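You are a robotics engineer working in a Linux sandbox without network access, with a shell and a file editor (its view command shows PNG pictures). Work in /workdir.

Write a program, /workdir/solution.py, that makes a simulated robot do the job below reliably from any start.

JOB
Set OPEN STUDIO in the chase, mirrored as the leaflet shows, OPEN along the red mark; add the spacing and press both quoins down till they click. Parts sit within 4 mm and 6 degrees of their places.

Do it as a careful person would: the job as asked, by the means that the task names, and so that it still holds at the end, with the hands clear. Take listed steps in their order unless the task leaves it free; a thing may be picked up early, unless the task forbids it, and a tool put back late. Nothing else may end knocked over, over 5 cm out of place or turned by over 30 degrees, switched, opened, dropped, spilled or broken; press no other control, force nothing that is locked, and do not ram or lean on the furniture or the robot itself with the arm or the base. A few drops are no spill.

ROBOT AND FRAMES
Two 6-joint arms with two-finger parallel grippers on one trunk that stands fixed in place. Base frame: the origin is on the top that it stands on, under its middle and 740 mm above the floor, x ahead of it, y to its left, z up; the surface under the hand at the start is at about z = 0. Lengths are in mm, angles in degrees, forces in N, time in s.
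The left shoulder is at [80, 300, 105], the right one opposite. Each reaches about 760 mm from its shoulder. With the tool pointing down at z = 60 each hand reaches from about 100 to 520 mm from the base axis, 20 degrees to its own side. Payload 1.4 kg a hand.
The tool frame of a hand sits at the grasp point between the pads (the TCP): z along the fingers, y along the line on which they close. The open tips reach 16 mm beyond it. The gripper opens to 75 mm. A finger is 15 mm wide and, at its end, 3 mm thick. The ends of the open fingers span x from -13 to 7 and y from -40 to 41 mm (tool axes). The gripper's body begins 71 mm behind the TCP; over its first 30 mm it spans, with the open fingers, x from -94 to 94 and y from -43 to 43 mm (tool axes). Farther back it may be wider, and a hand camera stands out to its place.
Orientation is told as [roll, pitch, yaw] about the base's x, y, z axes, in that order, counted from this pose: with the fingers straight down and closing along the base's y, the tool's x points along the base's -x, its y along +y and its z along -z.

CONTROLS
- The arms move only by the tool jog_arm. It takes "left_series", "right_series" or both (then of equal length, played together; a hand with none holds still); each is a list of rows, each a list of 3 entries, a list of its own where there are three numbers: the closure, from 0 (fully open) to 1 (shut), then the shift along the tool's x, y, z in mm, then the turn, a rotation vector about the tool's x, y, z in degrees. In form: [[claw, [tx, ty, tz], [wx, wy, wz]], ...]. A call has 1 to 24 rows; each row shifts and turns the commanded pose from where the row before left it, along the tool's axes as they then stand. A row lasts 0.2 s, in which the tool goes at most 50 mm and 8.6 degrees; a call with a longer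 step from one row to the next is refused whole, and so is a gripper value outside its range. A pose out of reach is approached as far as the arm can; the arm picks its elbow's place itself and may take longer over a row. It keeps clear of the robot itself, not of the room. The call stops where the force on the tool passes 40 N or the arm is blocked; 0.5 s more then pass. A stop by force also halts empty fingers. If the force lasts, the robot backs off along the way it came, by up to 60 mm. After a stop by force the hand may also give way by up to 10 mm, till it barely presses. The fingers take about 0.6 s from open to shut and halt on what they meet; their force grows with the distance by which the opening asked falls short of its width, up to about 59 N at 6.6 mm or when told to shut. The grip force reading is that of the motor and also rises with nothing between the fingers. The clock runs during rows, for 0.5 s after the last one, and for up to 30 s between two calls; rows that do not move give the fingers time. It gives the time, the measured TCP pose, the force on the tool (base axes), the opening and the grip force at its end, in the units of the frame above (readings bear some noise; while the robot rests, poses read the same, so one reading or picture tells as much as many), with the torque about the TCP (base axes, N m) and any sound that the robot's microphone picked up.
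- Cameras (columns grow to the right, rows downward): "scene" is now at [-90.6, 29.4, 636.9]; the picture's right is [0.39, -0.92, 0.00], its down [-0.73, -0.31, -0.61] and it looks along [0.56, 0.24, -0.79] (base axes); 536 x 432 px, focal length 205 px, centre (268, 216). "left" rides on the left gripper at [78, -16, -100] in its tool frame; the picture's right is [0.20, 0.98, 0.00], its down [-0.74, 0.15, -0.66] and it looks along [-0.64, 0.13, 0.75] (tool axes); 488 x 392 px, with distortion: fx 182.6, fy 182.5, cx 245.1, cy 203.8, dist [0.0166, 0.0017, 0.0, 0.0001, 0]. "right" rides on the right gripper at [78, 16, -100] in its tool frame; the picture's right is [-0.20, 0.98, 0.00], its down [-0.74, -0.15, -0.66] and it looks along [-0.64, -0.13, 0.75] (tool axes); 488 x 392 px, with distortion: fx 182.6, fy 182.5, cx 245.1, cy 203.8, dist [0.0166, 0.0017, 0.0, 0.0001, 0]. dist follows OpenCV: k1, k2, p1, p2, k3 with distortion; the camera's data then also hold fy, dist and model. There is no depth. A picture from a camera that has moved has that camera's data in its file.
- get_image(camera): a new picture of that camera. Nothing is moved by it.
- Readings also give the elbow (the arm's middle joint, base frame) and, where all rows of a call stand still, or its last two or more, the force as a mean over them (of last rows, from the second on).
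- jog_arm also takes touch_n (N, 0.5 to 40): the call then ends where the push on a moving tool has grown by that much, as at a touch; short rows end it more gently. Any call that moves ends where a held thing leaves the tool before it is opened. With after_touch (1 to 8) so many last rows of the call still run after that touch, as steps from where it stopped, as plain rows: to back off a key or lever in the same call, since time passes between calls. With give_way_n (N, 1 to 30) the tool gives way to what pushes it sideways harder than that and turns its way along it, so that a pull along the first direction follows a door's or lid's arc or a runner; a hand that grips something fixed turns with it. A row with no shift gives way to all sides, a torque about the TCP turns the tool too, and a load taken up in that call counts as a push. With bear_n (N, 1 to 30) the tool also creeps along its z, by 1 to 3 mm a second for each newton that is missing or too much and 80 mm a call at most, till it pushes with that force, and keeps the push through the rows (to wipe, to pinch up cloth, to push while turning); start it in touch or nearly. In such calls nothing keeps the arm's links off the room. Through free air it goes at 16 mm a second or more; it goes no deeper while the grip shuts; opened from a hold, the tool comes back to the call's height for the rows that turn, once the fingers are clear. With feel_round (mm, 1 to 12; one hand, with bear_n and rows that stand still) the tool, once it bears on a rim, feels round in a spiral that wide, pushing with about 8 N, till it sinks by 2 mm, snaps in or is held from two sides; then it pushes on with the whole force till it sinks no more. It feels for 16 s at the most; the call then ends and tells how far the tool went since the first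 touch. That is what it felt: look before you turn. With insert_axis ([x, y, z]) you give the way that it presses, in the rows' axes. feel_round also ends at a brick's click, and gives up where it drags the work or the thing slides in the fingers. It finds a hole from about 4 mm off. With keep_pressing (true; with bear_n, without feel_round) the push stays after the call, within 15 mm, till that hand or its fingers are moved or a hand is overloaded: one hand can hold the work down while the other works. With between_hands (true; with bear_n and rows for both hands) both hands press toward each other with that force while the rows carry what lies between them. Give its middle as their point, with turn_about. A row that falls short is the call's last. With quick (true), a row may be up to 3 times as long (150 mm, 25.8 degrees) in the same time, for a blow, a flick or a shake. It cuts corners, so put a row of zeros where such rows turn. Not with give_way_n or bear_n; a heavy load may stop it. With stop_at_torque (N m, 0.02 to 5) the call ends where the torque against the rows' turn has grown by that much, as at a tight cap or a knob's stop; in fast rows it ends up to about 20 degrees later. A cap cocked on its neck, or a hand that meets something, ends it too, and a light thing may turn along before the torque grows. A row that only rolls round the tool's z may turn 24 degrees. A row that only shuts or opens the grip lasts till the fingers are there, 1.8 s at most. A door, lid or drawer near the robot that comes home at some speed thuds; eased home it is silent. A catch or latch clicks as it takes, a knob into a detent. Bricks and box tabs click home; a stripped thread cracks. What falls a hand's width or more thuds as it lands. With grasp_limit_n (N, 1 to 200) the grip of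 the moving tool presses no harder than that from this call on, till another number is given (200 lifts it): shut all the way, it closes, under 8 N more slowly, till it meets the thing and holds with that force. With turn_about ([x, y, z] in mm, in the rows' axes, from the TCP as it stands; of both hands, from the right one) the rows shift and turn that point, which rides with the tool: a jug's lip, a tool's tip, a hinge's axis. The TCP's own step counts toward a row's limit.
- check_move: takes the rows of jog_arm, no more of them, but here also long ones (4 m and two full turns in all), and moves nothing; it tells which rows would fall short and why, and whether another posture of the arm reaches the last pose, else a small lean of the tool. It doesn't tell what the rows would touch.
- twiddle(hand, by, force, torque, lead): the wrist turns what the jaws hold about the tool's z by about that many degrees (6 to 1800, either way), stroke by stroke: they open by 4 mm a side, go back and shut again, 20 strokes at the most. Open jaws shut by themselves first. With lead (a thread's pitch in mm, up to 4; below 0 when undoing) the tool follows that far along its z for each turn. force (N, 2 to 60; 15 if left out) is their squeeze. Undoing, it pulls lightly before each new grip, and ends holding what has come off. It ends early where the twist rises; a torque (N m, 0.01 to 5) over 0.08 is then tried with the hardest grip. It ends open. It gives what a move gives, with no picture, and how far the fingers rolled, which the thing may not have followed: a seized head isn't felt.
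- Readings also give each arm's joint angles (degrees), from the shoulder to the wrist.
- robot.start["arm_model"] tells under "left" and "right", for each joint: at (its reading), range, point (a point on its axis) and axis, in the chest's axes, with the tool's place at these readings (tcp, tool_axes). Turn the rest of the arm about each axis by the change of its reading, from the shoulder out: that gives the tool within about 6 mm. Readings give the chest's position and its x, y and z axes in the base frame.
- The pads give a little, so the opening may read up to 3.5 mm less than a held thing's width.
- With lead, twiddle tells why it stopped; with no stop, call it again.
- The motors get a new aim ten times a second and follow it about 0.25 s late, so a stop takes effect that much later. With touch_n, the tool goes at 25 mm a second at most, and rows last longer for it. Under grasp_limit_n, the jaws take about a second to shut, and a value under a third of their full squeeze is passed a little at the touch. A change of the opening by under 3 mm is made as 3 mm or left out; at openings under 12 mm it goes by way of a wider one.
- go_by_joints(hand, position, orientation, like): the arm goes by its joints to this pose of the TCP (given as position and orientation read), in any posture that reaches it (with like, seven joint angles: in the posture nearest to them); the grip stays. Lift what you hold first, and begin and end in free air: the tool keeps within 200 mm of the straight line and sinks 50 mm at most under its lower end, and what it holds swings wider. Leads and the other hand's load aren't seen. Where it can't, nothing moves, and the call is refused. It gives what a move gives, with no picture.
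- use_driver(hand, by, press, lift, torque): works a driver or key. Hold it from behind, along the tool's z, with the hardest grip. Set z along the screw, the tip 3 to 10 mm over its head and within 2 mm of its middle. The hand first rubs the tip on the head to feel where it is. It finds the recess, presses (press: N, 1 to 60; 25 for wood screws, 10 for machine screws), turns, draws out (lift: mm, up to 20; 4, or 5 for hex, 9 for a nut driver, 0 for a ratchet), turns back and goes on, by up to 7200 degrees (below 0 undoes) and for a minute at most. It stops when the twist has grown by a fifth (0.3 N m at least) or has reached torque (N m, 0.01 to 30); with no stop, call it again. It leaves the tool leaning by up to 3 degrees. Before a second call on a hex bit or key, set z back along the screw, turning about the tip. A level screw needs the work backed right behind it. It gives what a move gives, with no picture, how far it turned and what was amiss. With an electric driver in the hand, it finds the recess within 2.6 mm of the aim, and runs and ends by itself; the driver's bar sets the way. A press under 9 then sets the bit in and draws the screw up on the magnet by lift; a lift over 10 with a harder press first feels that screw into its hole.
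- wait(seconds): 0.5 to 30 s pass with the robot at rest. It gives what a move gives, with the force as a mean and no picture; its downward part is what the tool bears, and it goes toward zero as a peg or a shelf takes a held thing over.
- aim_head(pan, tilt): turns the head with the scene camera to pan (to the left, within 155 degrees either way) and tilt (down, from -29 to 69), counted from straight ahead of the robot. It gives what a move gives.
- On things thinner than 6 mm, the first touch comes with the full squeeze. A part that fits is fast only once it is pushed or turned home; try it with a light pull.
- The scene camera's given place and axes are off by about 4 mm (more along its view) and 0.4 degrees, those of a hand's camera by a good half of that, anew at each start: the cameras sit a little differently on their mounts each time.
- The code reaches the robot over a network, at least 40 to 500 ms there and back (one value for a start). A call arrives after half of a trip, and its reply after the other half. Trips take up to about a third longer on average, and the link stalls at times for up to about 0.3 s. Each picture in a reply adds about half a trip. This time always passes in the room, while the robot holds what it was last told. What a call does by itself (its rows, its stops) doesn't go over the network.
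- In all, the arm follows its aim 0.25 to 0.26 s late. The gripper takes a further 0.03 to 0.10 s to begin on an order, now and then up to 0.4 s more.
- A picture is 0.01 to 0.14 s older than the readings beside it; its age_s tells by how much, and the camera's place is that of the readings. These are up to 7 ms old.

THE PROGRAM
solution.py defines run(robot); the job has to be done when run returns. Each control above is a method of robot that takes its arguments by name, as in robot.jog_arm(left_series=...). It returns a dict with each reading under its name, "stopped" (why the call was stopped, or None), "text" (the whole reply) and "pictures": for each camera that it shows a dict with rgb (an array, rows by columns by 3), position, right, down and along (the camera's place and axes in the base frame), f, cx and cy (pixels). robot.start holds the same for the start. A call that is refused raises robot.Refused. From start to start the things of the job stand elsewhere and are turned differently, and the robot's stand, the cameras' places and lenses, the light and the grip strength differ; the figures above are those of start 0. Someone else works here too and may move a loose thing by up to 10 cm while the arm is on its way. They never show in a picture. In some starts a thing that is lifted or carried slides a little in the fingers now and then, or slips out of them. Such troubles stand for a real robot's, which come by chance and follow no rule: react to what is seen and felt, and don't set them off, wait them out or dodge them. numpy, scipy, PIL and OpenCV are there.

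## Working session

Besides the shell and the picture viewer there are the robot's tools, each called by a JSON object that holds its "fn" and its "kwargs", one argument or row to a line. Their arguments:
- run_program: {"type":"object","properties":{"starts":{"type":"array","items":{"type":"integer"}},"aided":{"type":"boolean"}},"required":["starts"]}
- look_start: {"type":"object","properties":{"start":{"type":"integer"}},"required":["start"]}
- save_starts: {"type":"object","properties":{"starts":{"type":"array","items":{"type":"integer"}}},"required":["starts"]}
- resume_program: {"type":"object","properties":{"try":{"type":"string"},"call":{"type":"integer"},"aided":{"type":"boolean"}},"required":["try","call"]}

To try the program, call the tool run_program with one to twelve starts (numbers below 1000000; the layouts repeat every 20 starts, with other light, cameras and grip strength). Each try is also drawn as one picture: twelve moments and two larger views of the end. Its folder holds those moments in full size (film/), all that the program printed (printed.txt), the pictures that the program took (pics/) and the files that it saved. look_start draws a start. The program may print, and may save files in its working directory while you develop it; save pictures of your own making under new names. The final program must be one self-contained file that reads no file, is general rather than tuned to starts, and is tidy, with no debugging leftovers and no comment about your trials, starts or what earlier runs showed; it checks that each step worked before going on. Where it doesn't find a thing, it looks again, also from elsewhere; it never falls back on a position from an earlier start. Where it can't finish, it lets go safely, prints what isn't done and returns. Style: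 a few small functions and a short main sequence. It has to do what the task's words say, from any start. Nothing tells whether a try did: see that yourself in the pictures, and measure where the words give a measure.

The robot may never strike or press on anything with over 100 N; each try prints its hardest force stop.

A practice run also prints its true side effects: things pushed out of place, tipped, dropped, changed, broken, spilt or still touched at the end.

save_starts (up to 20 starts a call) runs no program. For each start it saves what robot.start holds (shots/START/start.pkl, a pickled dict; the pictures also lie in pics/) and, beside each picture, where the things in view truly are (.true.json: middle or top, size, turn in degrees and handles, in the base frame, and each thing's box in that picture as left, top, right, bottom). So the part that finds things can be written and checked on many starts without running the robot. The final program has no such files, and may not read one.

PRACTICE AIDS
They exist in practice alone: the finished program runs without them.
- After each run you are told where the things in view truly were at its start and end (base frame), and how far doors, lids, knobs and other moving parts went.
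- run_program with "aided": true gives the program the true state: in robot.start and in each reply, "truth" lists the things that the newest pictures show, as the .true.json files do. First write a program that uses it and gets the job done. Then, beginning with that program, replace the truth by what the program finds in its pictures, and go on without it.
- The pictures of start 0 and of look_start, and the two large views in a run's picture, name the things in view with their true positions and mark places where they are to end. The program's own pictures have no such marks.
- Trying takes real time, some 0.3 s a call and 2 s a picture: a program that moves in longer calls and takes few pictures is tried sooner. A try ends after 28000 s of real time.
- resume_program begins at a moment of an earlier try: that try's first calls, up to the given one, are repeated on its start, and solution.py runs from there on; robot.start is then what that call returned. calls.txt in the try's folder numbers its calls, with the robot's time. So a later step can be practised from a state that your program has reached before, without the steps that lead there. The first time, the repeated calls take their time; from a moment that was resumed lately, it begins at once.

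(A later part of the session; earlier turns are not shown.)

```bash
cd /workdir; cat src/s2.py
```

```text
# ---------------------------------------------------------------- fitting models to pictures

CHANNELS = np.array([[.45, .45, .45], [1, 0, -1], [-1, 2, -1]], "f").T
STEP, SPAN, GRAIN = .5, 5, .012
WINDOW = np.exp(-.5 * (np.arange(-SPAN, SPAN + 1) / 3.5) ** 2).astype("f")


def sample(image, uv, mode=cv2.INTER_LINEAR):
    shape = uv.shape[:-1] + image.shape[2:]
    if not uv.size:
        return np.zeros(shape, image.dtype)
    uv = uv.astype("f").reshape(len(uv), -1, 2)
    return cv2.remap(image, uv[..., 0], uv[..., 1], mode).reshape(shape)


def tints(rgb):
    """Lightness, warmth and yellowness on a scale on which the light only shifts them."""
    return np.log(rgb + 8) @ CHANNELS


class View:
    """A picture and its camera's pose T; a hand's picture also knows the motor angles q."""

    def __init__(self, picture, T=None, q=None):
        if T is None:
            T = shift(*picture["position"])
            u, _, v = np.linalg.svd(np.array([picture["right"], picture["down"], picture["along"]]).T)
            T[:3, :3] = u @ v
        self.T, self.q, self.rgb = T, q, cv2.GaussianBlur(picture["rgb"].astype("f"), (0, 0), .5)
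        self.focal = np.array([picture["f"], picture.get("fy", picture["f"])])
        self.centre, self.bend = np.array([picture["cx"], picture["cy"]]), picture.get("dist", (0, 0))
        self.colours = self.rgb @ CHANNELS
        self.free = np.pad(np.ones(np.array(self.rgb.shape[:2]) - 4, np.uint8), 2)

    def hide_hand(self, tool, opening):
        hand = np.zeros_like(self.free)
        for side in (-1, 1):
            uv = self.project(carry(tool, finger_points(opening, side)))[0]
            cv2.fillConvexPoly(hand, cv2.convexHull(uv.round().astype(np.int32)), 1)
        self.grey = np.median(tints(self.rgb[hand > 0]), 0)
        hand[int(self.project(carry(tool, [6.5, 0, -45]))[0][1]):] = 1
        self.free &= 1 - cv2.dilate(hand, np.ones((5, 5), np.uint8))

    def hide(self, thing):
        uv = grid(*[np.arange(0, n, 4) + 1.5 for n in self.free.shape])[..., ::-1]
        clear = cast(self.T[:3, 3], self.rays(uv).reshape(-1, 3), [thing])[0].reshape(uv.shape[:2]) > 1e8
        self.free &= cv2.resize(cv2.erode(clear.astype(np.uint8), None), self.free.shape[::-1])

    def stretch(self, xy):
        r2 = np.minimum((xy * xy).sum(-1, keepdims=True), 9)
        return 1 + self.bend[0] * r2 + self.bend[1] * r2 * r2

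    def project(self, points):
        P = (points - self.T[:3, 3]) @ self.T[:3, :3]
        xy = P[..., :2] / np.maximum(P[..., 2:], 1)
        return self.centre + self.focal * xy * self.stretch(xy), P[..., 2]

    def rays(self, uv):
        xy = seen = (uv - self.centre) / self.focal
        for _ in range(3):
            xy = seen / self.stretch(xy)
        return np.concatenate([xy, np.ones_like(xy[..., :1])], -1) @ self.T[:3, :3].T

    def shows(self, points):
        uv, depth = self.project(points)
        return (depth > 20) & (sample(self.free, uv, cv2.INTER_NEAREST) > 0)

    def merit(self, thing):
        """How large and how whole a thing appears."""
        sight = self.T[:3, 3] - thing.place
        whole = self.shows(carry(thing.T, grid([-1, 0, 1], [-1, 0, 1], [1]).reshape(-1, 3) * thing.shape.half)).mean()
        return whole ** 3 * self.focal[0] * max(sight[Z], 0) / (sight @ sight)


def cast(eye, rays, things):
    """The depth met along each ray, and the colour in the shade and in the light."""
    depth, colour = np.full(len(rays), 1e9, "f"), np.zeros((len(rays), 6), "f")
    unit = rays / norm(rays, axis=1, keepdims=True)
    for thing in things:
        shape, middle, R = thing.shape, thing.place - eye, thing.T[:3, :3]
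        gap = middle @ middle - shape.radius ** 2
        near = np.flatnonzero(unit @ middle > (np.sqrt(gap) if gap > 0 else -np.inf))
        if not len(near):
            continue
        start, way = -middle @ R, (R.T @ rays[near].T + 1e-9).astype("f")
        for lo, hi, (top, side) in shape.boxes:
            t0, t1 = ((corner - start).astype("f")[:, None] / way for corner in (lo, hi))
            entry = np.minimum(t0, t1)
            t = entry.max(0)
            hit = (t > 0) & (t < np.maximum(t0, t1).min(0)) & (t < depth[near])
            depth[near[hit]] = t[hit]
            colour[near[hit]] = (side + np.abs(R[Z, :, None]) * (top - side))[entry[:, hit].argmax(0)]
        if shape.mask is not None and start[Z] > shape.level:
            t = (shape.level - start[Z]) / way[Z]
            cell = (start[:2] + (t * way[:2]).T + shape.half[:2]) * 8 + 1.5
            cell = np.clip(cell, 0, np.array(shape.mask.shape[::-1]) - 1).astype(int)
            hit = (shape.mask[cell[:, Y], cell[:, X]] > 0) & (t > 0) & (t < depth[near] + .01)
            depth[near[hit]], colour[near[hit]] = t[hit], shape.ink[1] + abs(R[Z, Z]) * (shape.ink[0] - shape.ink[1])
    return depth, colour.reshape(-1, 2, 3)


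class Outline:
    """The edge points of a thing that a view shows, and the colour steps expected across them."""

    def __init__(self, view, thing, scene):
        self.view, self.thing, eye = view, thing, view.T[:3, 3]
        scene = [thing] + [other for other in scene if other is not thing]
        edges = thing.shape.edges[view.shows(carry(thing.T, thing.shape.edges[:, :3]))]
        rays = carry(thing.T, edges[:, :3]) - eye
        length = norm(rays, axis=1)
        self.edges = edges[cast(eye, rays / length[:, None], scene)[0] > length - 1]
        across = self.place(np.arange(-SPAN - 4, SPAN + 4) + .5)
        colours = cast(eye, view.rays(across).reshape(-1, 3), scene)[1].reshape(*across.shape[:2], 2, 3) @ CHANNELS
        colours = gaussian_filter1d(colours, .95 / STEP, axis=1, mode="nearest")[:, 3:-3]
        self.steps = np.diff(colours, axis=1) / (colours[..., :1].mean(1, keepdims=True) + 25) / STEP
        self.power = np.einsum("ntlc,t->nl", self.steps ** 2, WINDOW)

    def place(self, offsets):
        """Pixels across each edge point; notes its weight and how it moves with the thing."""
        T = self.thing.T
        points = carry(T, self.edges[:, :3])
        uv = self.view.project(points)[0]
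        flow = (self.view.project(points[:, None] + .1 * T[:3, :3].T)[0] - uv[:, None]) * 10
        along = np.einsum("nk,nkj->nj", self.edges[:, 3:], flow)
        size = norm(along, axis=1) + 1e-9
        normal = along[:, ::-1] * (1, -1) / size[:, None]
        moves = np.einsum("nkj,nj->nk", flow, normal)
        self.weight, self.moves = np.minimum(size, 1), np.c_[moves, np.radians(np.cross(self.edges[:, :3], moves))]
        return uv[:, None] + normal[:, None] * (offsets * STEP)[:, None]

    def likeness(self, reach):
        """How well the picture matches each edge point, at every shift across it up to reach pixels."""
        k = round(reach / STEP)
        across = self.place(np.arange(-SPAN - 1 - k, SPAN + 1 + k) + .5)
        colours = sample(self.view.colours, across)
        light = sliding_window_view(colours[..., 0], 2 * SPAN + 2, axis=1).mean(-1) + 25
        steps = np.diff(colours, axis=1) / STEP
        windows = sliding_window_view(steps, 2 * SPAN + 1, axis=1)
        both = np.array([np.einsum("ndct,ntc->nd", windows, self.steps[:, :, i] * WINDOW[:, None]) for i in (0, 1)]) / light
        seen = sliding_window_view((steps ** 2).sum(2), 2 * SPAN + 1, axis=1) @ WINDOW / light ** 2
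        free = sample(self.view.free, across[:, SPAN:-SPAN - 1], cv2.INTER_NEAREST)
        return (2 * both / (self.power.T[..., None] + seen + GRAIN)).max(0) * free, np.arange(-k, k + 1) * STEP

    def pull(self, scale):
        """Normal equations of the motion of the thing that lays its edges on the picture's."""
        likeness, offsets = self.likeness(2.5 * scale)
        votes = np.maximum(likeness, 0) ** 6 * np.exp(-.5 * (offsets / scale) ** 2) + 1e-9
        votes /= votes.sum(1, keepdims=True)
        miss, strength = votes @ offsets, np.maximum((votes * likeness).sum(1), 0)
        weight = self.weight * strength ** 2 / (scale ** 2 + (miss / .6) ** 2)
        return self.moves.T @ (self.moves * weight[:, None]), self.moves.T @ (weight * miss) * 1.2

    def tally(self):
        """How much of the outline the picture confirms, and how much there is to confirm."""
        likeness = self.likeness(STEP)[0].max(1).clip(0)
        return np.array([likeness @ self.weight, (self.power / (self.power + GRAIN)).max(1) @ self.weight])


def joint_pull(outlines, frame, scale):
    """Normal equations of the motion of a frame on which the outlined things ride."""
    A, b = np.zeros((6, 6)), np.zeros(6)
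    for outline in outlines:
        (H, pull), J = outline.pull(scale), adjoint(between(frame, outline.thing.T))
        A, b = A + J.T @ H @ J, b + J.T @ pull
    return A, b


def fit(thing, views, scene, sigma, axes=np.eye(4), scales=(4, 3, 3, 2, 2, 1.5, 1, 1, 1), riders=()):
    """Moves a thing and its riders onto their edges, by about sigma (along and about the axes) at most.

    Gives its score: the share of its outline that the views confirm, averaged with that of the whole group.
    """
    first, turn, bodies = thing.T, np.kron(np.eye(2), between(axes, thing.T)[:3, :3]), [thing, *riders]
    prior = turn.T @ np.diag(1 / np.square(sigma)) @ turn
    for i, scale in enumerate(scales):
        if i % 3 == 0:
            outlines = [Outline(view, body, scene) for body in bodies for view in views]
        thing.known, pull = joint_pull(outlines, thing.T, scale)
        motion = twist(np.linalg.solve(thing.known + prior, pull - prior @ untwist(between(first, thing.T))))
        for body in bodies[::-1]:
            body.T = thing.T @ motion @ between(thing.T, body.T)
    tallies = [outline.tally() for outline in outlines]
    confirmed, expected = np.transpose([sum(some, np.array([0, 2.])) for some in (tallies[:len(views)], tallies)])
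    thing.score, thing.expected = np.mean(confirmed / expected), expected[0]
    return thing.score


def slopes(colours):
    """A plan view's colour gradients along both axes, strong ones levelled."""
    colours = cv2.GaussianBlur(colours, (0, 0), 1)
    x, y = (cv2.Sobel(colours, -1, i, 1 - i) / (colours[..., :1] + 25) for i in (0, 1))
    size = np.sqrt((x * x + y * y).sum(2, keepdims=True) + .3)
    return x / size, y / size


def search(view, guesses, reach, cell, ground):
    """Slides each guess up to reach over a plan view of the picture; gives them back, best first."""
    eye, middle = view.T[:3, 3], guesses[0].place + (0, 0, 10)
    k, m = int(reach / cell), int(max(guess.shape.radius for guess in guesses) / cell) + 8
    plan = middle + grid(*[np.arange(-k - m, k + m + 1) * cell] * 2, [0])[:, :, 0]
    shown = cv2.erode(view.shows(plan).astype("f"), np.ones((5, 5)))[..., None]
    seen = [s * shown for s in slopes(sample(view.colours, view.project(plan)[0]))]
    energy = sum(s * s for s in seen).sum(2)
    rays = plan[k:k + 2 * m + 1, k:k + 2 * m + 1] - eye
    found = []
    for guess in guesses:
        depth, colour = cast(eye, rays.reshape(-1, 3), [guess])
        colour[depth > 1e8] = PAINT[ground][0]
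        body = cv2.dilate((depth < 1e8).reshape(rays.shape[:2]).astype(np.uint8), np.ones((5, 5)))
        x, y, w, h = cv2.boundingRect(body)
        model = [s[y:y + h, x:x + w] for s in slopes(colour[:, 0].reshape(rays.shape) @ CHANNELS)]
        area = np.s_[y:y + h + 2 * k, x:x + w + 2 * k]
        both = sum(cv2.matchTemplate(s[area], t, cv2.TM_CCORR) for s, t in zip(seen, model))
        clutter = cv2.matchTemplate(energy[area], body[y:y + h, x:x + w].astype("f"), cv2.TM_CCORR)
        score = 2 * both / (sum((t * t).sum() for t in model) + clutter + 10)
        i, j = np.unravel_index(score.argmax(), score.shape)
        found.append(guess.at(shift((i - k) * cell, (j - k) * cell) @ guess.T))
        found[-1].score = score[i, j]
    return sorted(found, key=lambda thing: -thing.score)


def finger_mount(views, mount, opening):
    """The camera's pose in the tool frame, set right by the fingers' outline in the views."""
    slope = [norm(np.dstack([cv2.Sobel(view.rgb, -1, i, 1 - i) for i in (0, 1)]), axis=2) for view in views]
    outline = np.median([s / (s + 150) for s in slope], 0)
    ridge = [(6.5, thick, z) for z, _, thick in FINGER[1:-1]]
    lines = [((-8.2, 0, 14), (-38.1, 0, -28))] * 2 + [((-4, .5, 17.1), (3, .5, 17.1))] * 4 + list(zip(ridge, ridge[1:]))
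    points = edge_points(lines)[:, :3] + (0, opening / 2, 0)
    points, view, d = np.r_[points, points * (1, -1, 1)], views[0], np.zeros(3)
    tool = view.T @ np.linalg.inv(mount)
    for blur in (3, 1.5, .7):
        image = cv2.GaussianBlur(outline, (0, 0), blur)
        d = minimize(lambda d: -map_coordinates(image, view.project(carry(tool, points - d))[0].T[::-1], order=1).mean(),
                     d, method="Nelder-Mead", options={"initial_simplex": d + np.eye(4, 3) * blur, "xatol": .03}).x
    return shift(*d) @ mount


def swing_onto(view, things, scene, pivot):
    """Turns a badly known camera about a pivot till the things' outlines fall on the picture's."""
    outlines = [Outline(view, thing, scene) for thing in things]
    likeness = np.vstack([np.maximum(o.likeness(30)[0], 0) ** 2 * o.weight[:, None] for o in outlines])
    moves = np.vstack([-o.moves @ adjoint(between(pivot, o.thing.T))[:, 3:] for o in outlines])
    if len(moves):
        turns = grid(*[np.arange(-7.2, 7.3, .8)] * 3).reshape(-1, 3)
        columns = np.clip(np.round((turns @ moves.T + 30) / STEP), 0, likeness.shape[1] - 1).astype(int)
        score = cv2.dilate(likeness.astype("f"), np.ones((1, 11)))[np.arange(len(moves)), columns].sum(1)
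        view.T = pivot @ twist(np.r_[0, 0, 0, turns[score.argmax()]]) @ between(pivot, view.T)


def align(view, things, scene, sigma, scales):
    """Moves a camera, by about sigma at most, till the things' outlines fall on the picture's."""
    first, prior = view.T, np.diag(1 / np.square(sigma))
    for i, scale in enumerate(scales):
        if i % 3 == 0:
            outlines = [Outline(view, thing, scene) for thing in things]
        known, pull = joint_pull(outlines, view.T, scale)
        view.T = view.T @ twist(-np.linalg.solve(known + prior, pull + prior @ untwist(between(first, view.T))))


def sightings(views, things, scene, scales):
    """Each thing's pose in each camera that shows it well, and how exactly it is known."""
    for (i, view), (j, thing) in itertools.product(enumerate(views), enumerate(things)):
        if view.merit(thing) > .25 or thing.kind in ("chase", "board"):
            seen, others = thing.at(thing.T), [other for other in scene if other is not thing]
            if fit(seen, [view], others, (4, 4, 4, 2, 2, 2), scales=scales) > .35 and seen.expected > 25:
                blur = np.diag(np.square([.3] * 3 + [10 / thing.shape.radius] * 3))
                yield i, j, between(view.T, seen.T), np.linalg.inv(3 * np.linalg.inv(seen.known + 1e-6 * np.eye(6)) + blur)


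def calibrate(calibration, mount, views, things, scene, scales):
    """Adjusts the arm's calibration, the cameras and the things together to what the views show.

    Each thing is held to its pose `rest` by its `sigma`. The scene camera is views[0].
    """
    seen, n = list(sightings(views, things, scene, scales)), len(calibration.values)
    sigma = np.concatenate([calibration.SIGMA, [4, 4, 6, .4, .4, .4]] + [[.5] * 3 + [.12] * 3] * (len(views) - 1)
                           + [thing.sigma for thing in things])
    x, poses = np.zeros(len(sigma)), [thing.rest for thing in things]
    x[:n] = calibration.values - calibration.MEAN
    for step in range(10):
        arms = [Calibration(calibration.MEAN + x[:n] + d) for d in np.eye(n + 1, n, -1) * 1e-3]
        nudges = [twist(d) for d in x[n:].reshape(-1, 6)]
        hands = [[arm.pose(view.q) @ mount for arm in arms] for view in views[1:]]
        levers = [np.zeros((6, n))] + [np.array([untwist(between(Ts[0], T)) for T in Ts[1:]]).T * 1e3 for Ts in hands]
        for view, T, nudge in zip(views, [views[0].given] + [Ts[0] for Ts in hands], nudges):
            view.T = T @ nudge
        for thing, T, nudge in zip(things, poses, nudges[len(views):]):
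            thing.T = T @ nudge
        A, b = np.diag(1 / sigma ** 2), -x / sigma ** 2
        for i, j, T, known in seen:
            expected, J = between(views[i].T, things[j].T), np.zeros((6, len(x)))
            J[:, n + 6 * i:][:, :6], J[:, n + 6 * (len(views) + j):][:, :6] = -adjoint(expected), np.eye(6)
            J[:, :n] = -adjoint(expected) @ levers[i]
            miss = untwist(between(expected, T))
            weight = known / (1 + miss @ known @ miss / (12 + 5000 * .2 ** step))
            A, b = A + J.T @ weight @ J, b + J.T @ weight @ miss
        x = x + np.linalg.solve(A, b)
    return arms[0]
```

```bash
cd /workdir; cp solution.py tmp/clean_v7.py; cp -r src src_v7; grep -n "open(\|pickle\|truth\|/workdir" solution.py | grep -v "arm.open\|def open"; cat dev/ev.py
```

```text
"""End state of aided tries from the last truth seen of each part."""
exec(open('/workdir/dev/off.py').read())
for name in sys.argv[1:]:
  for d in sorted(glob.glob('/workdir/runs/%s*'%name)):
    L=open(d+'/log.txt').read().splitlines()
    print(d.split('/')[-1],'|',' | '.join(l.split('PRINT ')[1][:70] for l in L if 'PRINT' in l))
    for l in L:
        if 'FINAL' in l: print('   ',re.sub(r'\s+',' ',l.split('FINAL')[1]))
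```

{"fn": "run_program", "kwargs": {
  "starts": [63,64,65,70,71,77,80,81,82,86,87,92]
}}

```text
start 63: the program ran to its end; ended at 1801 s after 1504 calls; force stops 0; side effects: none; picture: runs/030_start63/film.png
truly, at the start (base frame, mm): type chase middle [323.0, 240.0, 17.0], turned 136.0 degrees; blank spacing block middle [460.0, 419.0, 18.0], turned -112.0 degrees; letter o block middle [560.0, 211.0, 21.0], turned 20.0 degrees; letter p block middle [636.0, 291.0, 21.0], turned -43.0 degrees; letter e block middle [493.0, 589.0, 12.0], turned -141.0 degrees; letter n block middle [270.0, -124.0, 17.0], turned -32.0 degrees; blank spacing block middle [486.0, 478.0, 18.0], turned -22.0 degrees; letter s block middle [397.0, 361.0, 21.0], turned -159.0 degrees; letter t block middle [341.0, -33.0, 21.0], turned -20.0 degrees; letter u block middle [618.0, 408.0, 15.0], turned -93.0 degrees; letter d block middle [533.0, 400.0, 21.0], turned -135.0 degrees; letter i block middle [493.0, 276.0, 21.0], turned -8.0 degrees; letter o block middle [567.0, 450.0, 16.0], turned -156.0 degrees; pale wooden reglet middle [209.0, 17.0, 18.0], turned -135.0 degrees; blue furniture bar middle [180.0, 47.0, 18.0], turned -135.0 degrees; long quoin middle [149.0, 77.0, 20.0], turned -135.0 degrees
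truly, at the end (base frame, mm): type chase middle [323.0, 240.0, 17.0], turned 136.0 degrees; blank spacing block middle [237.0, 260.0, 22.0], turned 136.0 degrees; letter o block middle [255.0, 243.0, 25.0], turned -44.0 degrees; letter p block middle [275.0, 223.0, 25.0], turned 136.0 degrees; letter e block middle [294.0, 205.0, 25.0], turned 136.0 degrees; letter n block middle [313.0, 186.0, 25.0], turned -44.0 degrees; blank spacing block middle [331.0, 168.0, 22.0], turned -44.0 degrees; letter s block middle [278.0, 297.0, 25.0], turned 136.0 degrees; letter t block middle [296.0, 279.0, 25.0], turned 136.0 degrees; letter u block middle [316.0, 260.0, 25.0], turned 136.0 degrees; letter d block middle [336.0, 241.0, 25.0], turned 136.0 degrees; letter i block middle [351.0, 226.0, 25.0], turned -44.0 degrees; letter o block middle [366.0, 211.0, 25.0], turned 136.0 degrees; pale wooden reglet middle [304.0, 233.0, 22.0], turned -44.0 degrees; blue furniture bar middle [344.0, 274.0, 22.0], turned -44.0 degrees; long quoin middle [357.0, 287.0, 24.0], turned -44.0 degrees
The forme is set and locked.

start 64: the program ran to its end; ended at 2162 s after 1749 calls; force stops 0; side effects: none; picture: runs/030_start64/film.png
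truly, at the start (base frame, mm): type chase middle [301.0, 210.0, 17.0], turned 149.0 degrees; blank spacing block middle [554.0, 433.0, 18.0], turned -56.0 degrees; letter o block middle [378.0, 5.0, 21.0], turned 130.0 degrees; letter p block middle [458.0, 285.0, 21.0], turned -115.0 degrees; letter e block middle [484.0, 357.0, 21.0], turned 49.0 degrees; letter n block middle [248.0, -99.0, 21.0], turned -173.0 degrees; blank spacing block middle [343.0, 457.0, 9.0], turned -174.0 degrees; letter s block middle [401.0, 354.0, 21.0], turned -179.0 degrees; letter t block middle [458.0, 96.0, 21.0], turned -16.0 degrees; letter u block middle [540.0, 302.0, 21.0], turned -135.0 degrees; letter d block middle [494.0, 483.0, 21.0], turned 79.0 degrees; letter i block middle [636.0, 316.0, 21.0], turned 3.0 degrees; letter o block middle [484.0, 578.0, 12.0], turned 47.0 degrees; pale wooden reglet middle [213.0, 13.0, 18.0], turned -135.0 degrees; blue furniture bar middle [183.0, 43.0, 18.0], turned -135.0 degrees; long quoin middle [152.0, 73.0, 20.0], turned -135.0 degrees
truly, at the end (base frame, mm): type chase middle [301.0, 209.0, 17.0], turned 149.0 degrees; blank spacing block middle [326.0, 142.0, 22.0], turned -31.0 degrees; letter o block middle [235.0, 197.0, 25.0], turned 149.0 degrees; letter p block middle [259.0, 182.0, 25.0], turned 149.0 degrees; letter e block middle [281.0, 169.0, 25.0], turned 149.0 degrees; letter n block middle [305.0, 155.0, 25.0], turned 149.0 degrees; blank spacing block middle [213.0, 209.0, 22.0], turned 149.0 degrees; letter s block middle [244.0, 255.0, 25.0], turned 149.0 degrees; letter t block middle [266.0, 242.0, 25.0], turned 149.0 degrees; letter u block middle [289.0, 228.0, 25.0], turned 149.0 degrees;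 letter d block middle [314.0, 213.0, 25.0], turned 149.0 degrees; letter i block middle [332.0, 203.0, 25.0], turned -31.0 degrees; letter o block middle [350.0, 191.0, 25.0], turned -31.0 degrees; pale wooden reglet middle [285.0, 199.0, 22.0], turned -31.0 degrees; blue furniture bar middle [314.0, 247.0, 22.0], turned -31.0 degrees; long quoin middle [324.0, 263.0, 24.0], turned -31.0 degrees
Setback: the I is not where it was put
Setback: the arm was stopped: stopped in row 5 (left hand): the held thing left the tool; the commanded pose is now the measured one
The forme is set and locked.

start 65: the program ran to its end; ended at 1532 s after 1184 calls; force stops 0; side effects: none; picture: runs/030_start65/film.png
truly, at the start (base frame, mm): type chase middle [332.0, 205.0, 17.0], turned -135.0 degrees; blank spacing block middle [487.0, 354.0, 18.0], turned -135.0 degrees; letter o block middle [453.0, 108.0, 21.0], turned -3.0 degrees; letter p block middle [632.0, 374.0, 16.0], turned -135.0 degrees; letter e block middle [390.0, 359.0, 21.0], turned -135.0 degrees; letter n block middle [231.0, -108.0, 21.0], turned 15.0 degrees; blank spacing block middle [246.0, 496.0, 9.0], turned 45.0 degrees; letter s block middle [525.0, 488.0, 17.0], turned -172.0 degrees; letter t block middle [353.0, 30.0, 21.0], turned 57.0 degrees; letter u block middle [500.0, 279.0, 21.0], turned 178.0 degrees; letter d block middle [533.0, 400.0, 21.0], turned -135.0 degrees; letter i block middle [607.0, 301.0, 21.0], turned -16.0 degrees; letter o block middle [422.0, 415.0, 21.0], turned -40.0 degrees; pale wooden reglet middle [209.0, 17.0, 18.0], turned -135.0 degrees; blue furniture bar middle [180.0, 47.0, 18.0], turned -135.0 degrees; long quoin middle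 [149.0, 77.0, 20.0], turned -135.0 degrees
truly, at the end (base frame, mm): type chase middle [332.0, 205.0, 17.0], turned -135.0 degrees; blank spacing block middle [404.0, 213.0, 22.0], turned -135.0 degrees; letter o block middle [362.0, 248.0, 25.0], turned 45.0 degrees; letter p block middle [349.0, 157.0, 25.0], turned -135.0 degrees; letter e block middle [367.0, 175.0, 25.0], turned -135.0 degrees; letter n block middle [386.0, 195.0, 25.0], turned -135.0 degrees; blank spacing block middle [311.0, 120.0, 22.0], turned -135.0 degrees; letter s block middle [274.0, 161.0, 25.0], turned -135.0 degrees; letter t block middle [292.0, 179.0, 25.0], turned -135.0 degrees; letter u block middle [312.0, 198.0, 25.0], turned -135.0 degrees; letter d block middle [332.0, 218.0, 25.0], turned -135.0 degrees; letter i block middle [346.0, 232.0, 25.0], turned 45.0 degrees; letter o block middle [329.0, 137.0, 25.0], turned -135.0 degrees; pale wooden reglet middle [339.0, 186.0, 22.0], turned 45.0 degrees; blue furniture bar middle [297.0, 228.0, 22.0], turned 45.0 degrees; long quoin middle [286.0, 240.0, 24.0], turned 45.0 degrees
The forme is set and locked.

start 70: the program ran to its end; ended at 1651 s after 1195 calls; force stops 0; side effects: none; picture: runs/030_start70/film.png
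truly, at the start (base frame, mm): type chase middle [332.0, 205.0, 17.0], turned -135.0 degrees; blank spacing block middle [519.0, 390.0, 18.0], turned -1.0 degrees; letter o block middle [351.0, -4.0, 21.0], turned -135.0 degrees; letter p block middle [521.0, 289.0, 21.0], turned 82.0 degrees; letter e block middle [458.0, 603.0, 12.0], turned -162.0 degrees; letter n block middle [216.0, -115.0, 21.0], turned -147.0 degrees; blank spacing block middle [482.0, 451.0, 18.0], turned -135.0 degrees; letter s block middle [441.0, 308.0, 21.0], turned -135.0 degrees; letter t block middle [283.0, -25.0, 21.0], turned 170.0 degrees; letter u block middle [623.0, 291.0, 21.0], turned 41.0 degrees; letter d block middle [565.0, 442.0, 18.0], turned -90.0 degrees; letter i block middle [669.0, 330.0, 19.0], turned 120.0 degrees; letter o block middle [292.0, 470.0, 12.0], turned 62.0 degrees; pale wooden reglet middle [209.0, 17.0, 18.0], turned -135.0 degrees; blue furniture bar middle [180.0, 47.0, 18.0], turned -135.0 degrees; long quoin middle [149.0, 77.0, 20.0], turned -135.0 degrees
truly, at the end (base frame, mm): type chase middle [333.0, 204.0, 17.0], turned -135.0 degrees; blank spacing block middle [405.0, 212.0, 22.0], turned 45.0 degrees; letter o block middle [362.0, 247.0, 25.0], turned -135.0 degrees; letter p block middle [349.0, 156.0, 25.0], turned -135.0 degrees; letter e block middle [367.0, 174.0, 25.0], turned -135.0 degrees; letter n block middle [387.0, 194.0, 25.0], turned -135.0 degrees; blank spacing block middle [311.0, 119.0, 22.0], turned -135.0 degrees; letter s block middle [275.0, 160.0, 25.0], turned -135.0 degrees; letter t block middle [293.0, 178.0, 25.0], turned -135.0 degrees; letter u block middle [312.0, 197.0, 25.0], turned -135.0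 degrees; letter d block middle [333.0, 217.0, 25.0], turned -135.0 degrees; letter i block middle [347.0, 232.0, 25.0], turned 45.0 degrees; letter o block middle [329.0, 136.0, 25.0], turned -135.0 degrees; pale wooden reglet middle [339.0, 185.0, 22.0], turned 45.0 degrees; blue furniture bar middle [300.0, 226.0, 22.0], turned 45.0 degrees; long quoin middle [287.0, 239.0, 24.0], turned 44.0 degrees
The forme is set and locked.

start 71: the program ran to its end; ended at 2529 s after 1785 calls; force stops 0; side effects: none; picture: runs/030_start71/film.png
truly, at the start (base frame, mm): type chase middle [327.0, 233.0, 17.0], turned -132.0 degrees; blank spacing block middle [488.0, 458.0, 18.0], turned 59.0 degrees; letter o block middle [529.0, 142.0, 17.0], turned -47.0 degrees; letter p block middle [645.0, 298.0, 21.0], turned 20.0 degrees; letter e block middle [390.0, 359.0, 21.0], turned -135.0 degrees; letter n block middle [188.0, -122.0, 17.0], turned -140.0 degrees; blank spacing block middle [357.0, 456.0, 9.0], turned -96.0 degrees; letter s block middle [441.0, 308.0, 21.0], turned -135.0 degrees; letter t block middle [364.0, 36.0, 21.0], turned -138.0 degrees; letter u block middle [528.0, 325.0, 21.0], turned -88.0 degrees; letter d block middle [491.0, 381.0, 21.0], turned -31.0 degrees; letter i block middle [638.0, 384.0, 7.0], turned 58.0 degrees; letter o block middle [549.0, 536.0, 12.0], turned -43.0 degrees; pale wooden reglet middle [208.0, -28.0, 18.0], turned -47.0 degrees; blue furniture bar middle [236.0, 130.0, 18.0], turned 136.0 degrees; long quoin middle [149.0, 77.0, 20.0], turned -135.0 degrees
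truly, at the end (base frame, mm): type chase middle [327.0, 232.0, 17.0], turned -132.0 degrees; blank spacing block middle [398.0, 243.0, 22.0], turned 48.0 degrees; letter o block middle [354.0, 276.0, 25.0], turned 48.0 degrees; letter p block middle [345.0, 185.0, 25.0], turned -132.0 degrees; letter e block middle [363.0, 204.0, 25.0], turned -132.0 degrees; letter n block middle [381.0, 225.0, 25.0], turned 48.0 degrees; blank spacing block middle [310.0, 146.0, 22.0], turned -132.0 degrees; letter s block middle [271.0, 185.0, 25.0], turned 48.0 degrees; letter t block middle [288.0, 204.0, 25.0], turned -132.0 degrees; letter u block middle [306.0, 224.0, 25.0], turned -132.0 degrees; letter d block middle [326.0, 245.0, 25.0], turned -132.0 degrees; letter i block middle [339.0, 260.0, 25.0], turned -132.0 degrees; letter o block middle [326.0, 164.0, 25.0], turned -132.0 degrees; pale wooden reglet middle [334.0, 214.0, 22.0], turned 48.0 degrees; blue furniture bar middle [292.0, 252.0, 22.0], turned -132.0 degrees; long quoin middle [279.0, 264.0, 24.0], turned 48.0 degrees
Setback: the O is not where it was
Setback: the D is not where it was
Setback: the O is missing
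Setback: the O is not where it was
Setback: the O is missing
Setback: the O is not where it was
The forme is set and locked.

start 77: the program ran to its end; ended at 1768 s after 1421 calls; force stops 0; side effects: none; picture: runs/030_start77/film.png
truly, at the start (base frame, mm): type chase middle [315.0, 240.0, 17.0], turned 157.0 degrees; letter o block middle [433.0, 67.0, 21.0], turned -46.0 degrees; letter p block middle [649.0, 255.0, 17.0], turned 26.0 degrees; letter e block middle [286.0, 453.0, 12.0], turned -121.0 degrees; letter n block middle [231.0, -102.0, 21.0], turned -12.0 degrees; blank spacing block middle [559.0, 507.0, 9.0], turned -136.0 degrees; letter s block middle [441.0, 308.0, 21.0], turned -135.0 degrees; letter t block middle [300.0, -20.0, 21.0], turned -119.0 degrees; letter u block middle [678.0, 311.0, 21.0], turned 32.0 degrees; letter d block middle [486.0, 443.0, 21.0], turned 76.0 degrees; letter i block middle [509.0, 277.0, 21.0], turned -172.0 degrees; letter o block middle [436.0, 405.0, 21.0], turned -135.0 degrees; pale wooden reglet middle [150.0, -88.0, 16.0], turned 45.0 degrees; blue furniture bar middle [192.0, 165.0, 18.0], turned 131.0 degrees; long quoin middle [149.0, 77.0, 20.0], turned -135.0 degrees; short quoin middle [124.0, 129.0, 17.0], turned 114.0 degrees
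truly, at the end (base frame, mm): type chase middle [315.0, 240.0, 17.0], turned 157.0 degrees; blank spacing block middle [228.0, 228.0, 22.0], turned 157.0 degrees; letter o block middle [366.0, 230.0, 25.0], turned -23.0 degrees; letter p block middle [277.0, 207.0, 25.0], turned 157.0 degrees; letter e block middle [301.0, 197.0, 25.0], turned 157.0 degrees; letter n block middle [326.0, 187.0, 25.0], turned -23.0 degrees; blank spacing block middle [350.0, 177.0, 22.0], turned 157.0 degrees; letter s block middle [252.0, 277.0, 25.0], turned 157.0 degrees; letter t block middle [276.0, 267.0, 25.0], turned 157.0 degrees; letter u block middle [301.0, 257.0, 25.0], turned 157.0 degrees; letter d block middle [327.0, 246.0, 25.0], turned 157.0 degrees; letter i block middle [346.0, 238.0, 25.0], turned 157.0 degrees; letter o block middle [251.0, 218.0, 25.0], turned 157.0 degrees; pale wooden reglet middle [300.0, 227.0, 22.0], turned 157.0 degrees; blue furniture bar middle [323.0, 280.0, 22.0], turned 157.0 degrees; long quoin middle [330.0, 297.0, 24.0], turned -23.0 degrees
The forme is set and locked.

start 80: the program ran to its end; ended at 2055 s after 1318 calls; force stops 0; side effects: none; picture: runs/030_start80/film.png
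truly, at the start (base frame, mm): type chase middle [297.0, 209.0, 17.0], turned -134.0 degrees; blank spacing block middle [329.0, 400.0, 9.0], turned 88.0 degrees; letter o block middle [394.0, 97.0, 21.0], turned 67.0 degrees; letter p block middle [628.0, 394.0, 14.0], turned 37.0 degrees; letter e block middle [390.0, 359.0, 21.0], turned -135.0 degrees; letter n block middle [228.0, -40.0, 21.0], turned 83.0 degrees; blank spacing block middle [339.0, 476.0, 9.0], turned 39.0 degrees; letter s block middle [470.0, 343.0, 21.0], turned 164.0 degrees; letter t block middle [335.0, 69.0, 21.0], turned 87.0 degrees; letter u block middle [526.0, 307.0, 21.0], turned 90.0 degrees; letter d block middle [524.0, 443.0, 21.0], turned 85.0 degrees; letter i block middle [650.0, 266.0, 19.0], turned -137.0 degrees; letter o block middle [412.0, 414.0, 21.0], turned 63.0 degrees; pale wooden reglet middle [209.0, 17.0, 18.0], turned -135.0 degrees; blue furniture bar middle [180.0, 47.0, 18.0], turned -135.0 degrees; long quoin middle [149.0, 77.0, 20.0], turned -135.0 degrees
truly, at the end (base frame, mm): type chase middle [298.0, 208.0, 17.0], turned -134.0 degrees; blank spacing block middle [370.0, 218.0, 22.0], turned 46.0 degrees; letter o block middle [295.0, 141.0, 25.0], turned 46.0 degrees; letter p block middle [315.0, 161.0, 25.0], turned -134.0 degrees; letter e block middle [333.0, 180.0, 25.0], turned -134.0 degrees; letter n block middle [352.0, 200.0, 25.0], turned -134.0 degrees; blank spacing block middle [278.0, 123.0, 22.0], turned 46.0 degrees; letter s block middle [241.0, 163.0, 25.0], turned -134.0 degrees; letter t block middle [259.0, 182.0, 25.0], turned -134.0 degrees; letter u block middle [277.0, 201.0, 25.0], turned -134.0 degrees; letter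 d block middle [297.0, 222.0, 25.0], turned -134.0 degrees; letter i block middle [311.0, 236.0, 25.0], turned -134.0 degrees; letter o block middle [326.0, 252.0, 25.0], turned 46.0 degrees; pale wooden reglet middle [305.0, 190.0, 22.0], turned 46.0 degrees; blue furniture bar middle [264.0, 229.0, 22.0], turned 46.0 degrees; long quoin middle [251.0, 242.0, 24.0], turned 46.0 degrees
Setback: the long quoin is missing
The forme is set and locked.

start 81: the program ran to its end; ended at 1660 s after 1347 calls; force stops 0; side effects: none; picture: runs/030_start81/film.png
truly, at the start (base frame, mm): type chase middle [308.0, 197.0, 17.0], turned 50.0 degrees; blank spacing block middle [424.0, 362.0, 18.0], turned -65.0 degrees; letter o block middle [349.0, 39.0, 21.0], turned -149.0 degrees; letter p block middle [634.0, 295.0, 21.0], turned -118.0 degrees; letter e block middle [275.0, 480.0, 12.0], turned -65.0 degrees; letter n block middle [185.0, -87.0, 21.0], turned -135.0 degrees; blank spacing block middle [319.0, 426.0, 9.0], turned -62.0 degrees; letter s block middle [520.0, 484.0, 18.0], turned -61.0 degrees; letter t block middle [308.0, -24.0, 21.0], turned -124.0 degrees; letter u block middle [486.0, 318.0, 21.0], turned 24.0 degrees; letter d block middle [474.0, 409.0, 21.0], turned 38.0 degrees; letter i block middle [477.0, 252.0, 21.0], turned -166.0 degrees; letter o block middle [402.0, 434.0, 17.0], turned -2.0 degrees; pale wooden reglet middle [209.0, 17.0, 18.0], turned -135.0 degrees; blue furniture bar middle [180.0, 47.0, 18.0], turned -135.0 degrees; long quoin middle [149.0, 77.0, 20.0], turned -135.0 degrees
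truly, at the end (base frame, mm): type chase middle [308.0, 197.0, 17.0], turned 50.0 degrees; blank spacing block middle [237.0, 182.0, 22.0], turned 50.0 degrees; letter o block middle [306.0, 265.0, 25.0], turned 50.0 degrees; letter p block middle [288.0, 243.0, 25.0], turned 50.0 degrees; letter e block middle [272.0, 223.0, 25.0], turned 50.0 degrees; letter n block middle [254.0, 202.0, 25.0], turned 50.0 degrees; blank spacing block middle [322.0, 284.0, 22.0], turned -130.0 degrees; letter s block middle [362.0, 246.0, 25.0], turned -130.0 degrees; letter t block middle [346.0, 227.0, 25.0], turned 50.0 degrees; letter u block middle [328.0, 206.0, 25.0], turned 50.0 degrees; letter d block middle [310.0, 184.0, 25.0], turned 50.0 degrees; letter i block middle [297.0, 168.0, 25.0], turned 50.0 degrees; letter o block middle [283.0, 151.0, 25.0], turned -130.0 degrees; pale wooden reglet middle [300.0, 215.0, 22.0], turned 50.0 degrees; blue furniture bar middle [344.0, 178.0, 22.0], turned 50.0 degrees; long quoin middle [358.0, 166.0, 24.0], turned 50.0 degrees
The forme is set and locked.

start 82: the program ran to its end; ended at 2171 s after 1389 calls; force stops 0; side effects: none; picture: runs/030_start82/film.png
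truly, at the start (base frame, mm): type chase middle [332.0, 205.0, 17.0], turned -135.0 degrees; blank spacing block middle [331.0, 444.0, 9.0], turned -79.0 degrees; letter o block middle [549.0, 231.0, 21.0], turned 30.0 degrees; letter p block middle [598.0, 369.0, 21.0], turned 41.0 degrees; letter e block middle [390.0, 390.0, 21.0], turned -47.0 degrees; letter n block middle [206.0, -65.0, 21.0], turned -135.0 degrees; blank spacing block middle [451.0, 437.0, 18.0], turned -146.0 degrees; letter s block middle [441.0, 308.0, 21.0], turned -135.0 degrees; letter t block middle [238.0, -22.0, 21.0], turned -120.0 degrees; letter u block middle [668.0, 315.0, 21.0], turned 13.0 degrees; letter i block middle [553.0, 363.0, 21.0], turned -137.0 degrees; letter o block middle [480.0, 350.0, 21.0], turned -131.0 degrees; pale wooden reglet middle [151.0, -114.0, 6.0], turned 148.0 degrees; blue furniture bar middle [180.0, 47.0, 18.0], turned -135.0 degrees; long quoin middle [176.0, 98.0, 17.0], turned -125.0 degrees; short quoin middle [138.0, 166.0, 13.0], turned 88.0 degrees
truly, at the end (base frame, mm): type chase middle [332.0, 205.0, 17.0], turned -135.0 degrees; blank spacing block middle [311.0, 120.0, 22.0], turned 45.0 degrees; letter o block middle [362.0, 248.0, 25.0], turned 45.0 degrees; letter p block middle [349.0, 157.0, 25.0], turned -135.0 degrees; letter e block middle [367.0, 175.0, 25.0], turned -135.0 degrees; letter n block middle [386.0, 195.0, 25.0], turned 45.0 degrees; blank spacing block middle [405.0, 214.0, 22.0], turned -135.0 degrees; letter s block middle [275.0, 161.0, 25.0], turned -135.0 degrees; letter t block middle [293.0, 179.0, 25.0], turned -135.0 degrees; letter u block middle [312.0, 198.0, 25.0], turned -135.0 degrees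; letter d block middle [332.0, 218.0, 25.0], turned -135.0 degrees; letter i block middle [346.0, 232.0, 25.0], turned -135.0 degrees; letter o block middle [329.0, 137.0, 25.0], turned -135.0 degrees; pale wooden reglet middle [339.0, 186.0, 22.0], turned -135.0 degrees; blue furniture bar middle [299.0, 227.0, 22.0], turned 45.0 degrees; long quoin middle [286.0, 240.0, 24.0], turned 45.0 degrees
Setback: the arm was stopped: stopped in row 5 (left hand): the held thing left the tool; the commanded pose is now the measured one
The forme is set and locked.

start 86: the program ran to its end; ended at 1783 s after 1379 calls; force stops 0; side effects: none; picture: runs/030_start86/film.png
truly, at the start (base frame, mm): type chase middle [332.0, 205.0, 17.0], turned -135.0 degrees; blank spacing block middle [571.0, 458.0, 10.0], turned -170.0 degrees; letter o block middle [342.0, 37.0, 21.0], turned -101.0 degrees; letter p block middle [665.0, 340.0, 18.0], turned -11.0 degrees; letter e block middle [313.0, 437.0, 12.0], turned 47.0 degrees; letter n block middle [192.0, -132.0, 16.0], turned 132.0 degrees; blank spacing block middle [491.0, 470.0, 18.0], turned 137.0 degrees; letter s block middle [441.0, 328.0, 21.0], turned -19.0 degrees; letter t block middle [421.0, 103.0, 21.0], turned 109.0 degrees; letter u block middle [616.0, 401.0, 16.0], turned -163.0 degrees; letter d block middle [482.0, 375.0, 21.0], turned -26.0 degrees; letter i block middle [624.0, 261.0, 21.0], turned 173.0 degrees; letter o block middle [282.0, 485.0, 12.0], turned -50.0 degrees; pale wooden reglet middle [209.0, 17.0, 18.0], turned -135.0 degrees; blue furniture bar middle [180.0, 47.0, 18.0], turned -135.0 degrees; long quoin middle [149.0, 77.0, 20.0], turned -135.0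 degrees
truly, at the end (base frame, mm): type chase middle [332.0, 205.0, 17.0], turned -135.0 degrees; blank spacing block middle [404.0, 213.0, 22.0], turned -135.0 degrees; letter o block middle [362.0, 248.0, 25.0], turned 45.0 degrees; letter p block middle [349.0, 157.0, 25.0], turned -135.0 degrees; letter e block middle [367.0, 175.0, 25.0], turned -135.0 degrees; letter n block middle [386.0, 195.0, 25.0], turned -135.0 degrees; blank spacing block middle [311.0, 120.0, 22.0], turned -135.0 degrees; letter s block middle [274.0, 160.0, 25.0], turned 45.0 degrees; letter t block middle [292.0, 178.0, 25.0], turned -135.0 degrees; letter u block middle [312.0, 198.0, 25.0], turned -135.0 degrees; letter d block middle [332.0, 218.0, 25.0], turned -135.0 degrees; letter i block middle [346.0, 232.0, 25.0], turned -135.0 degrees; letter o block middle [328.0, 137.0, 25.0], turned 45.0 degrees; pale wooden reglet middle [339.0, 186.0, 22.0], turned 45.0 degrees; blue furniture bar middle [298.0, 226.0, 22.0], turned -135.0 degrees; long quoin middle [286.0, 240.0, 24.0], turned 45.0 degrees
Setback: the blank is not where it was
The forme is set and locked.

start 87: the program ran to its end; ended at 1298 s after 1054 calls; force stops 0; side effects: none; picture: runs/030_start87/film.png
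truly, at the start (base frame, mm): type chase middle [332.0, 205.0, 17.0], turned -135.0 degrees; blank spacing block middle [487.0, 354.0, 18.0], turned -135.0 degrees; letter o block middle [441.0, 99.0, 21.0], turned 89.0 degrees; letter p block middle [511.0, 303.0, 21.0], turned -36.0 degrees; letter e block middle [355.0, 451.0, 12.0], turned 49.0 degrees; letter n block middle [237.0, -59.0, 21.0], turned -70.0 degrees; blank spacing block middle [510.0, 550.0, 9.0], turned -143.0 degrees; letter s block middle [381.0, 347.0, 21.0], turned -125.0 degrees; letter t block middle [383.0, 39.0, 21.0], turned 165.0 degrees; letter u block middle [655.0, 318.0, 21.0], turned -74.0 degrees; letter d block middle [533.0, 400.0, 21.0], turned -135.0 degrees; letter i block middle [492.0, 257.0, 21.0], turned -135.0 degrees; letter o block middle [453.0, 402.0, 21.0], turned -33.0 degrees; pale wooden reglet middle [209.0, 17.0, 18.0], turned -135.0 degrees; blue furniture bar middle [180.0, 47.0, 18.0], turned -135.0 degrees; long quoin middle [149.0, 77.0, 20.0], turned -135.0 degrees
truly, at the end (base frame, mm): type chase middle [333.0, 205.0, 17.0], turned -135.0 degrees; blank spacing block middle [312.0, 119.0, 22.0], turned -135.0 degrees; letter o block middle [362.0, 248.0, 25.0], turned -135.0 degrees; letter p block middle [349.0, 157.0, 25.0], turned -135.0 degrees; letter e block middle [367.0, 175.0, 25.0], turned -135.0 degrees; letter n block middle [387.0, 195.0, 25.0], turned 45.0 degrees; blank spacing block middle [405.0, 213.0, 22.0], turned -135.0 degrees; letter s block middle [275.0, 161.0, 25.0], turned -135.0 degrees; letter t block middle [293.0, 178.0, 25.0], turned -135.0 degrees; letter u block middle [312.0, 197.0, 25.0], turned -135.0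 degrees; letter d block middle [332.0, 218.0, 25.0], turned -135.0 degrees; letter i block middle [347.0, 232.0, 25.0], turned -135.0 degrees; letter o block middle [329.0, 137.0, 25.0], turned 45.0 degrees; pale wooden reglet middle [339.0, 186.0, 22.0], turned 45.0 degrees; blue furniture bar middle [298.0, 227.0, 22.0], turned 45.0 degrees; long quoin middle [286.0, 239.0, 24.0], turned 45.0 degrees
The forme is set and locked.

start 92: the program ran to its end; ended at 1395 s after 1006 calls; force stops 0; side effects: none; picture: runs/030_start92/film.png
truly, at the start (base frame, mm): type chase middle [332.0, 205.0, 17.0], turned -135.0 degrees; blank spacing block middle [487.0, 354.0, 18.0], turned -135.0 degrees; letter o block middle [405.0, 83.0, 21.0], turned -136.0 degrees; letter p block middle [520.0, 299.0, 21.0], turned -71.0 degrees; letter e block middle [354.0, 388.0, 17.0], turned 18.0 degrees; letter n block middle [270.0, -123.0, 17.0], turned 165.0 degrees; blank spacing block middle [532.0, 475.0, 14.0], turned 10.0 degrees; letter s block middle [446.0, 431.0, 21.0], turned 67.0 degrees; letter t block middle [346.0, -17.0, 21.0], turned -151.0 degrees; letter u block middle [645.0, 313.0, 21.0], turned -124.0 degrees; letter d block middle [533.0, 400.0, 21.0], turned -135.0 degrees; letter i block middle [637.0, 250.0, 18.0], turned 62.0 degrees; letter o block middle [407.0, 361.0, 21.0], turned 146.0 degrees; pale wooden reglet middle [209.0, 17.0, 18.0], turned -135.0 degrees; blue furniture bar middle [180.0, 47.0, 18.0], turned -135.0 degrees; long quoin middle [149.0, 77.0, 20.0], turned -135.0 degrees
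truly, at the end (base frame, mm): type chase middle [332.0, 205.0, 17.0], turned -135.0 degrees; blank spacing block middle [311.0, 119.0, 22.0], turned -135.0 degrees; letter o block middle [362.0, 247.0, 25.0], turned 45.0 degrees; letter p block middle [349.0, 157.0, 25.0], turned -135.0 degrees; letter e block middle [367.0, 175.0, 25.0], turned -135.0 degrees; letter n block middle [386.0, 195.0, 25.0], turned -135.0 degrees; blank spacing block middle [404.0, 212.0, 22.0], turned 45.0 degrees; letter s block middle [275.0, 160.0, 25.0], turned 45.0 degrees; letter t block middle [293.0, 178.0, 25.0], turned -135.0 degrees; letter u block middle [312.0, 198.0, 25.0], turned -135.0 degrees; letter d block middle [332.0, 218.0, 25.0], turned -135.0 degrees; letter i block middle [346.0, 232.0, 25.0], turned 45.0 degrees; letter o block middle [329.0, 137.0, 25.0], turned -135.0 degrees; pale wooden reglet middle [339.0, 186.0, 22.0], turned 45.0 degrees; blue furniture bar middle [299.0, 226.0, 22.0], turned 45.0 degrees; long quoin middle [286.0, 239.0, 24.0], turned 45.0 degrees
The forme is set and locked.
```

```bash
cd /workdir; cmp solution.py tmp/clean_v7.py && echo same; ls runs/030_start63 runs/030_start63/film; ls runs/030_start63/pics | tail -5; for d in runs/030_*; do echo "$d: $(cat $d/printed.txt | tr '\n' '|')"; done; grep -l "truly" -r runs/030_start63 | head
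```

```text
same
runs/030_start63:
calls.txt
film
film.png
pics
printed.txt
solution.py

runs/030_start63/film:
00_0s.png
01_36s.png
02_117s.png
03_186s.png
04_290s.png
05_442s.png
06_611s.png
07_936s.png
08_1093s.png
09_1280s.png
10_1577s.png
11_1801s.png
971_left.png
985_left.json
985_left.png
990_left.json
990_left.png
runs/030_start63: The forme is set and locked.|
runs/030_start64: Setback: the I is not where it was put|Setback: the arm was stopped: stopped in row 5 (left hand): the held thing left the tool; the commanded pose is now the measured one|The forme is set and locked.|
runs/030_start65: The forme is set and locked.|
runs/030_start70: The forme is set and locked.|
runs/030_start71: Setback: the O is not where it was|Setback: the D is not where it was|Setback: the O is missing|Setback: the O is not where it was|Setback: the O is missing|Setback: the O is not where it was|The forme is set and locked.|
runs/030_start77: The forme is set and locked.|
runs/030_start80: Setback: the long quoin is missing|The forme is set and locked.|
runs/030_start81: The forme is set and locked.|
runs/030_start82: Setback: the arm was stopped: stopped in row 5 (left hand): the held thing left the tool; the commanded pose is now the measured one|The forme is set and locked.|
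runs/030_start86: Setback: the blank is not where it was|The forme is set and locked.|
runs/030_start87: The forme is set and locked.|
runs/030_start92: The forme is set and locked.|
runs/030_start63/solution.py
```

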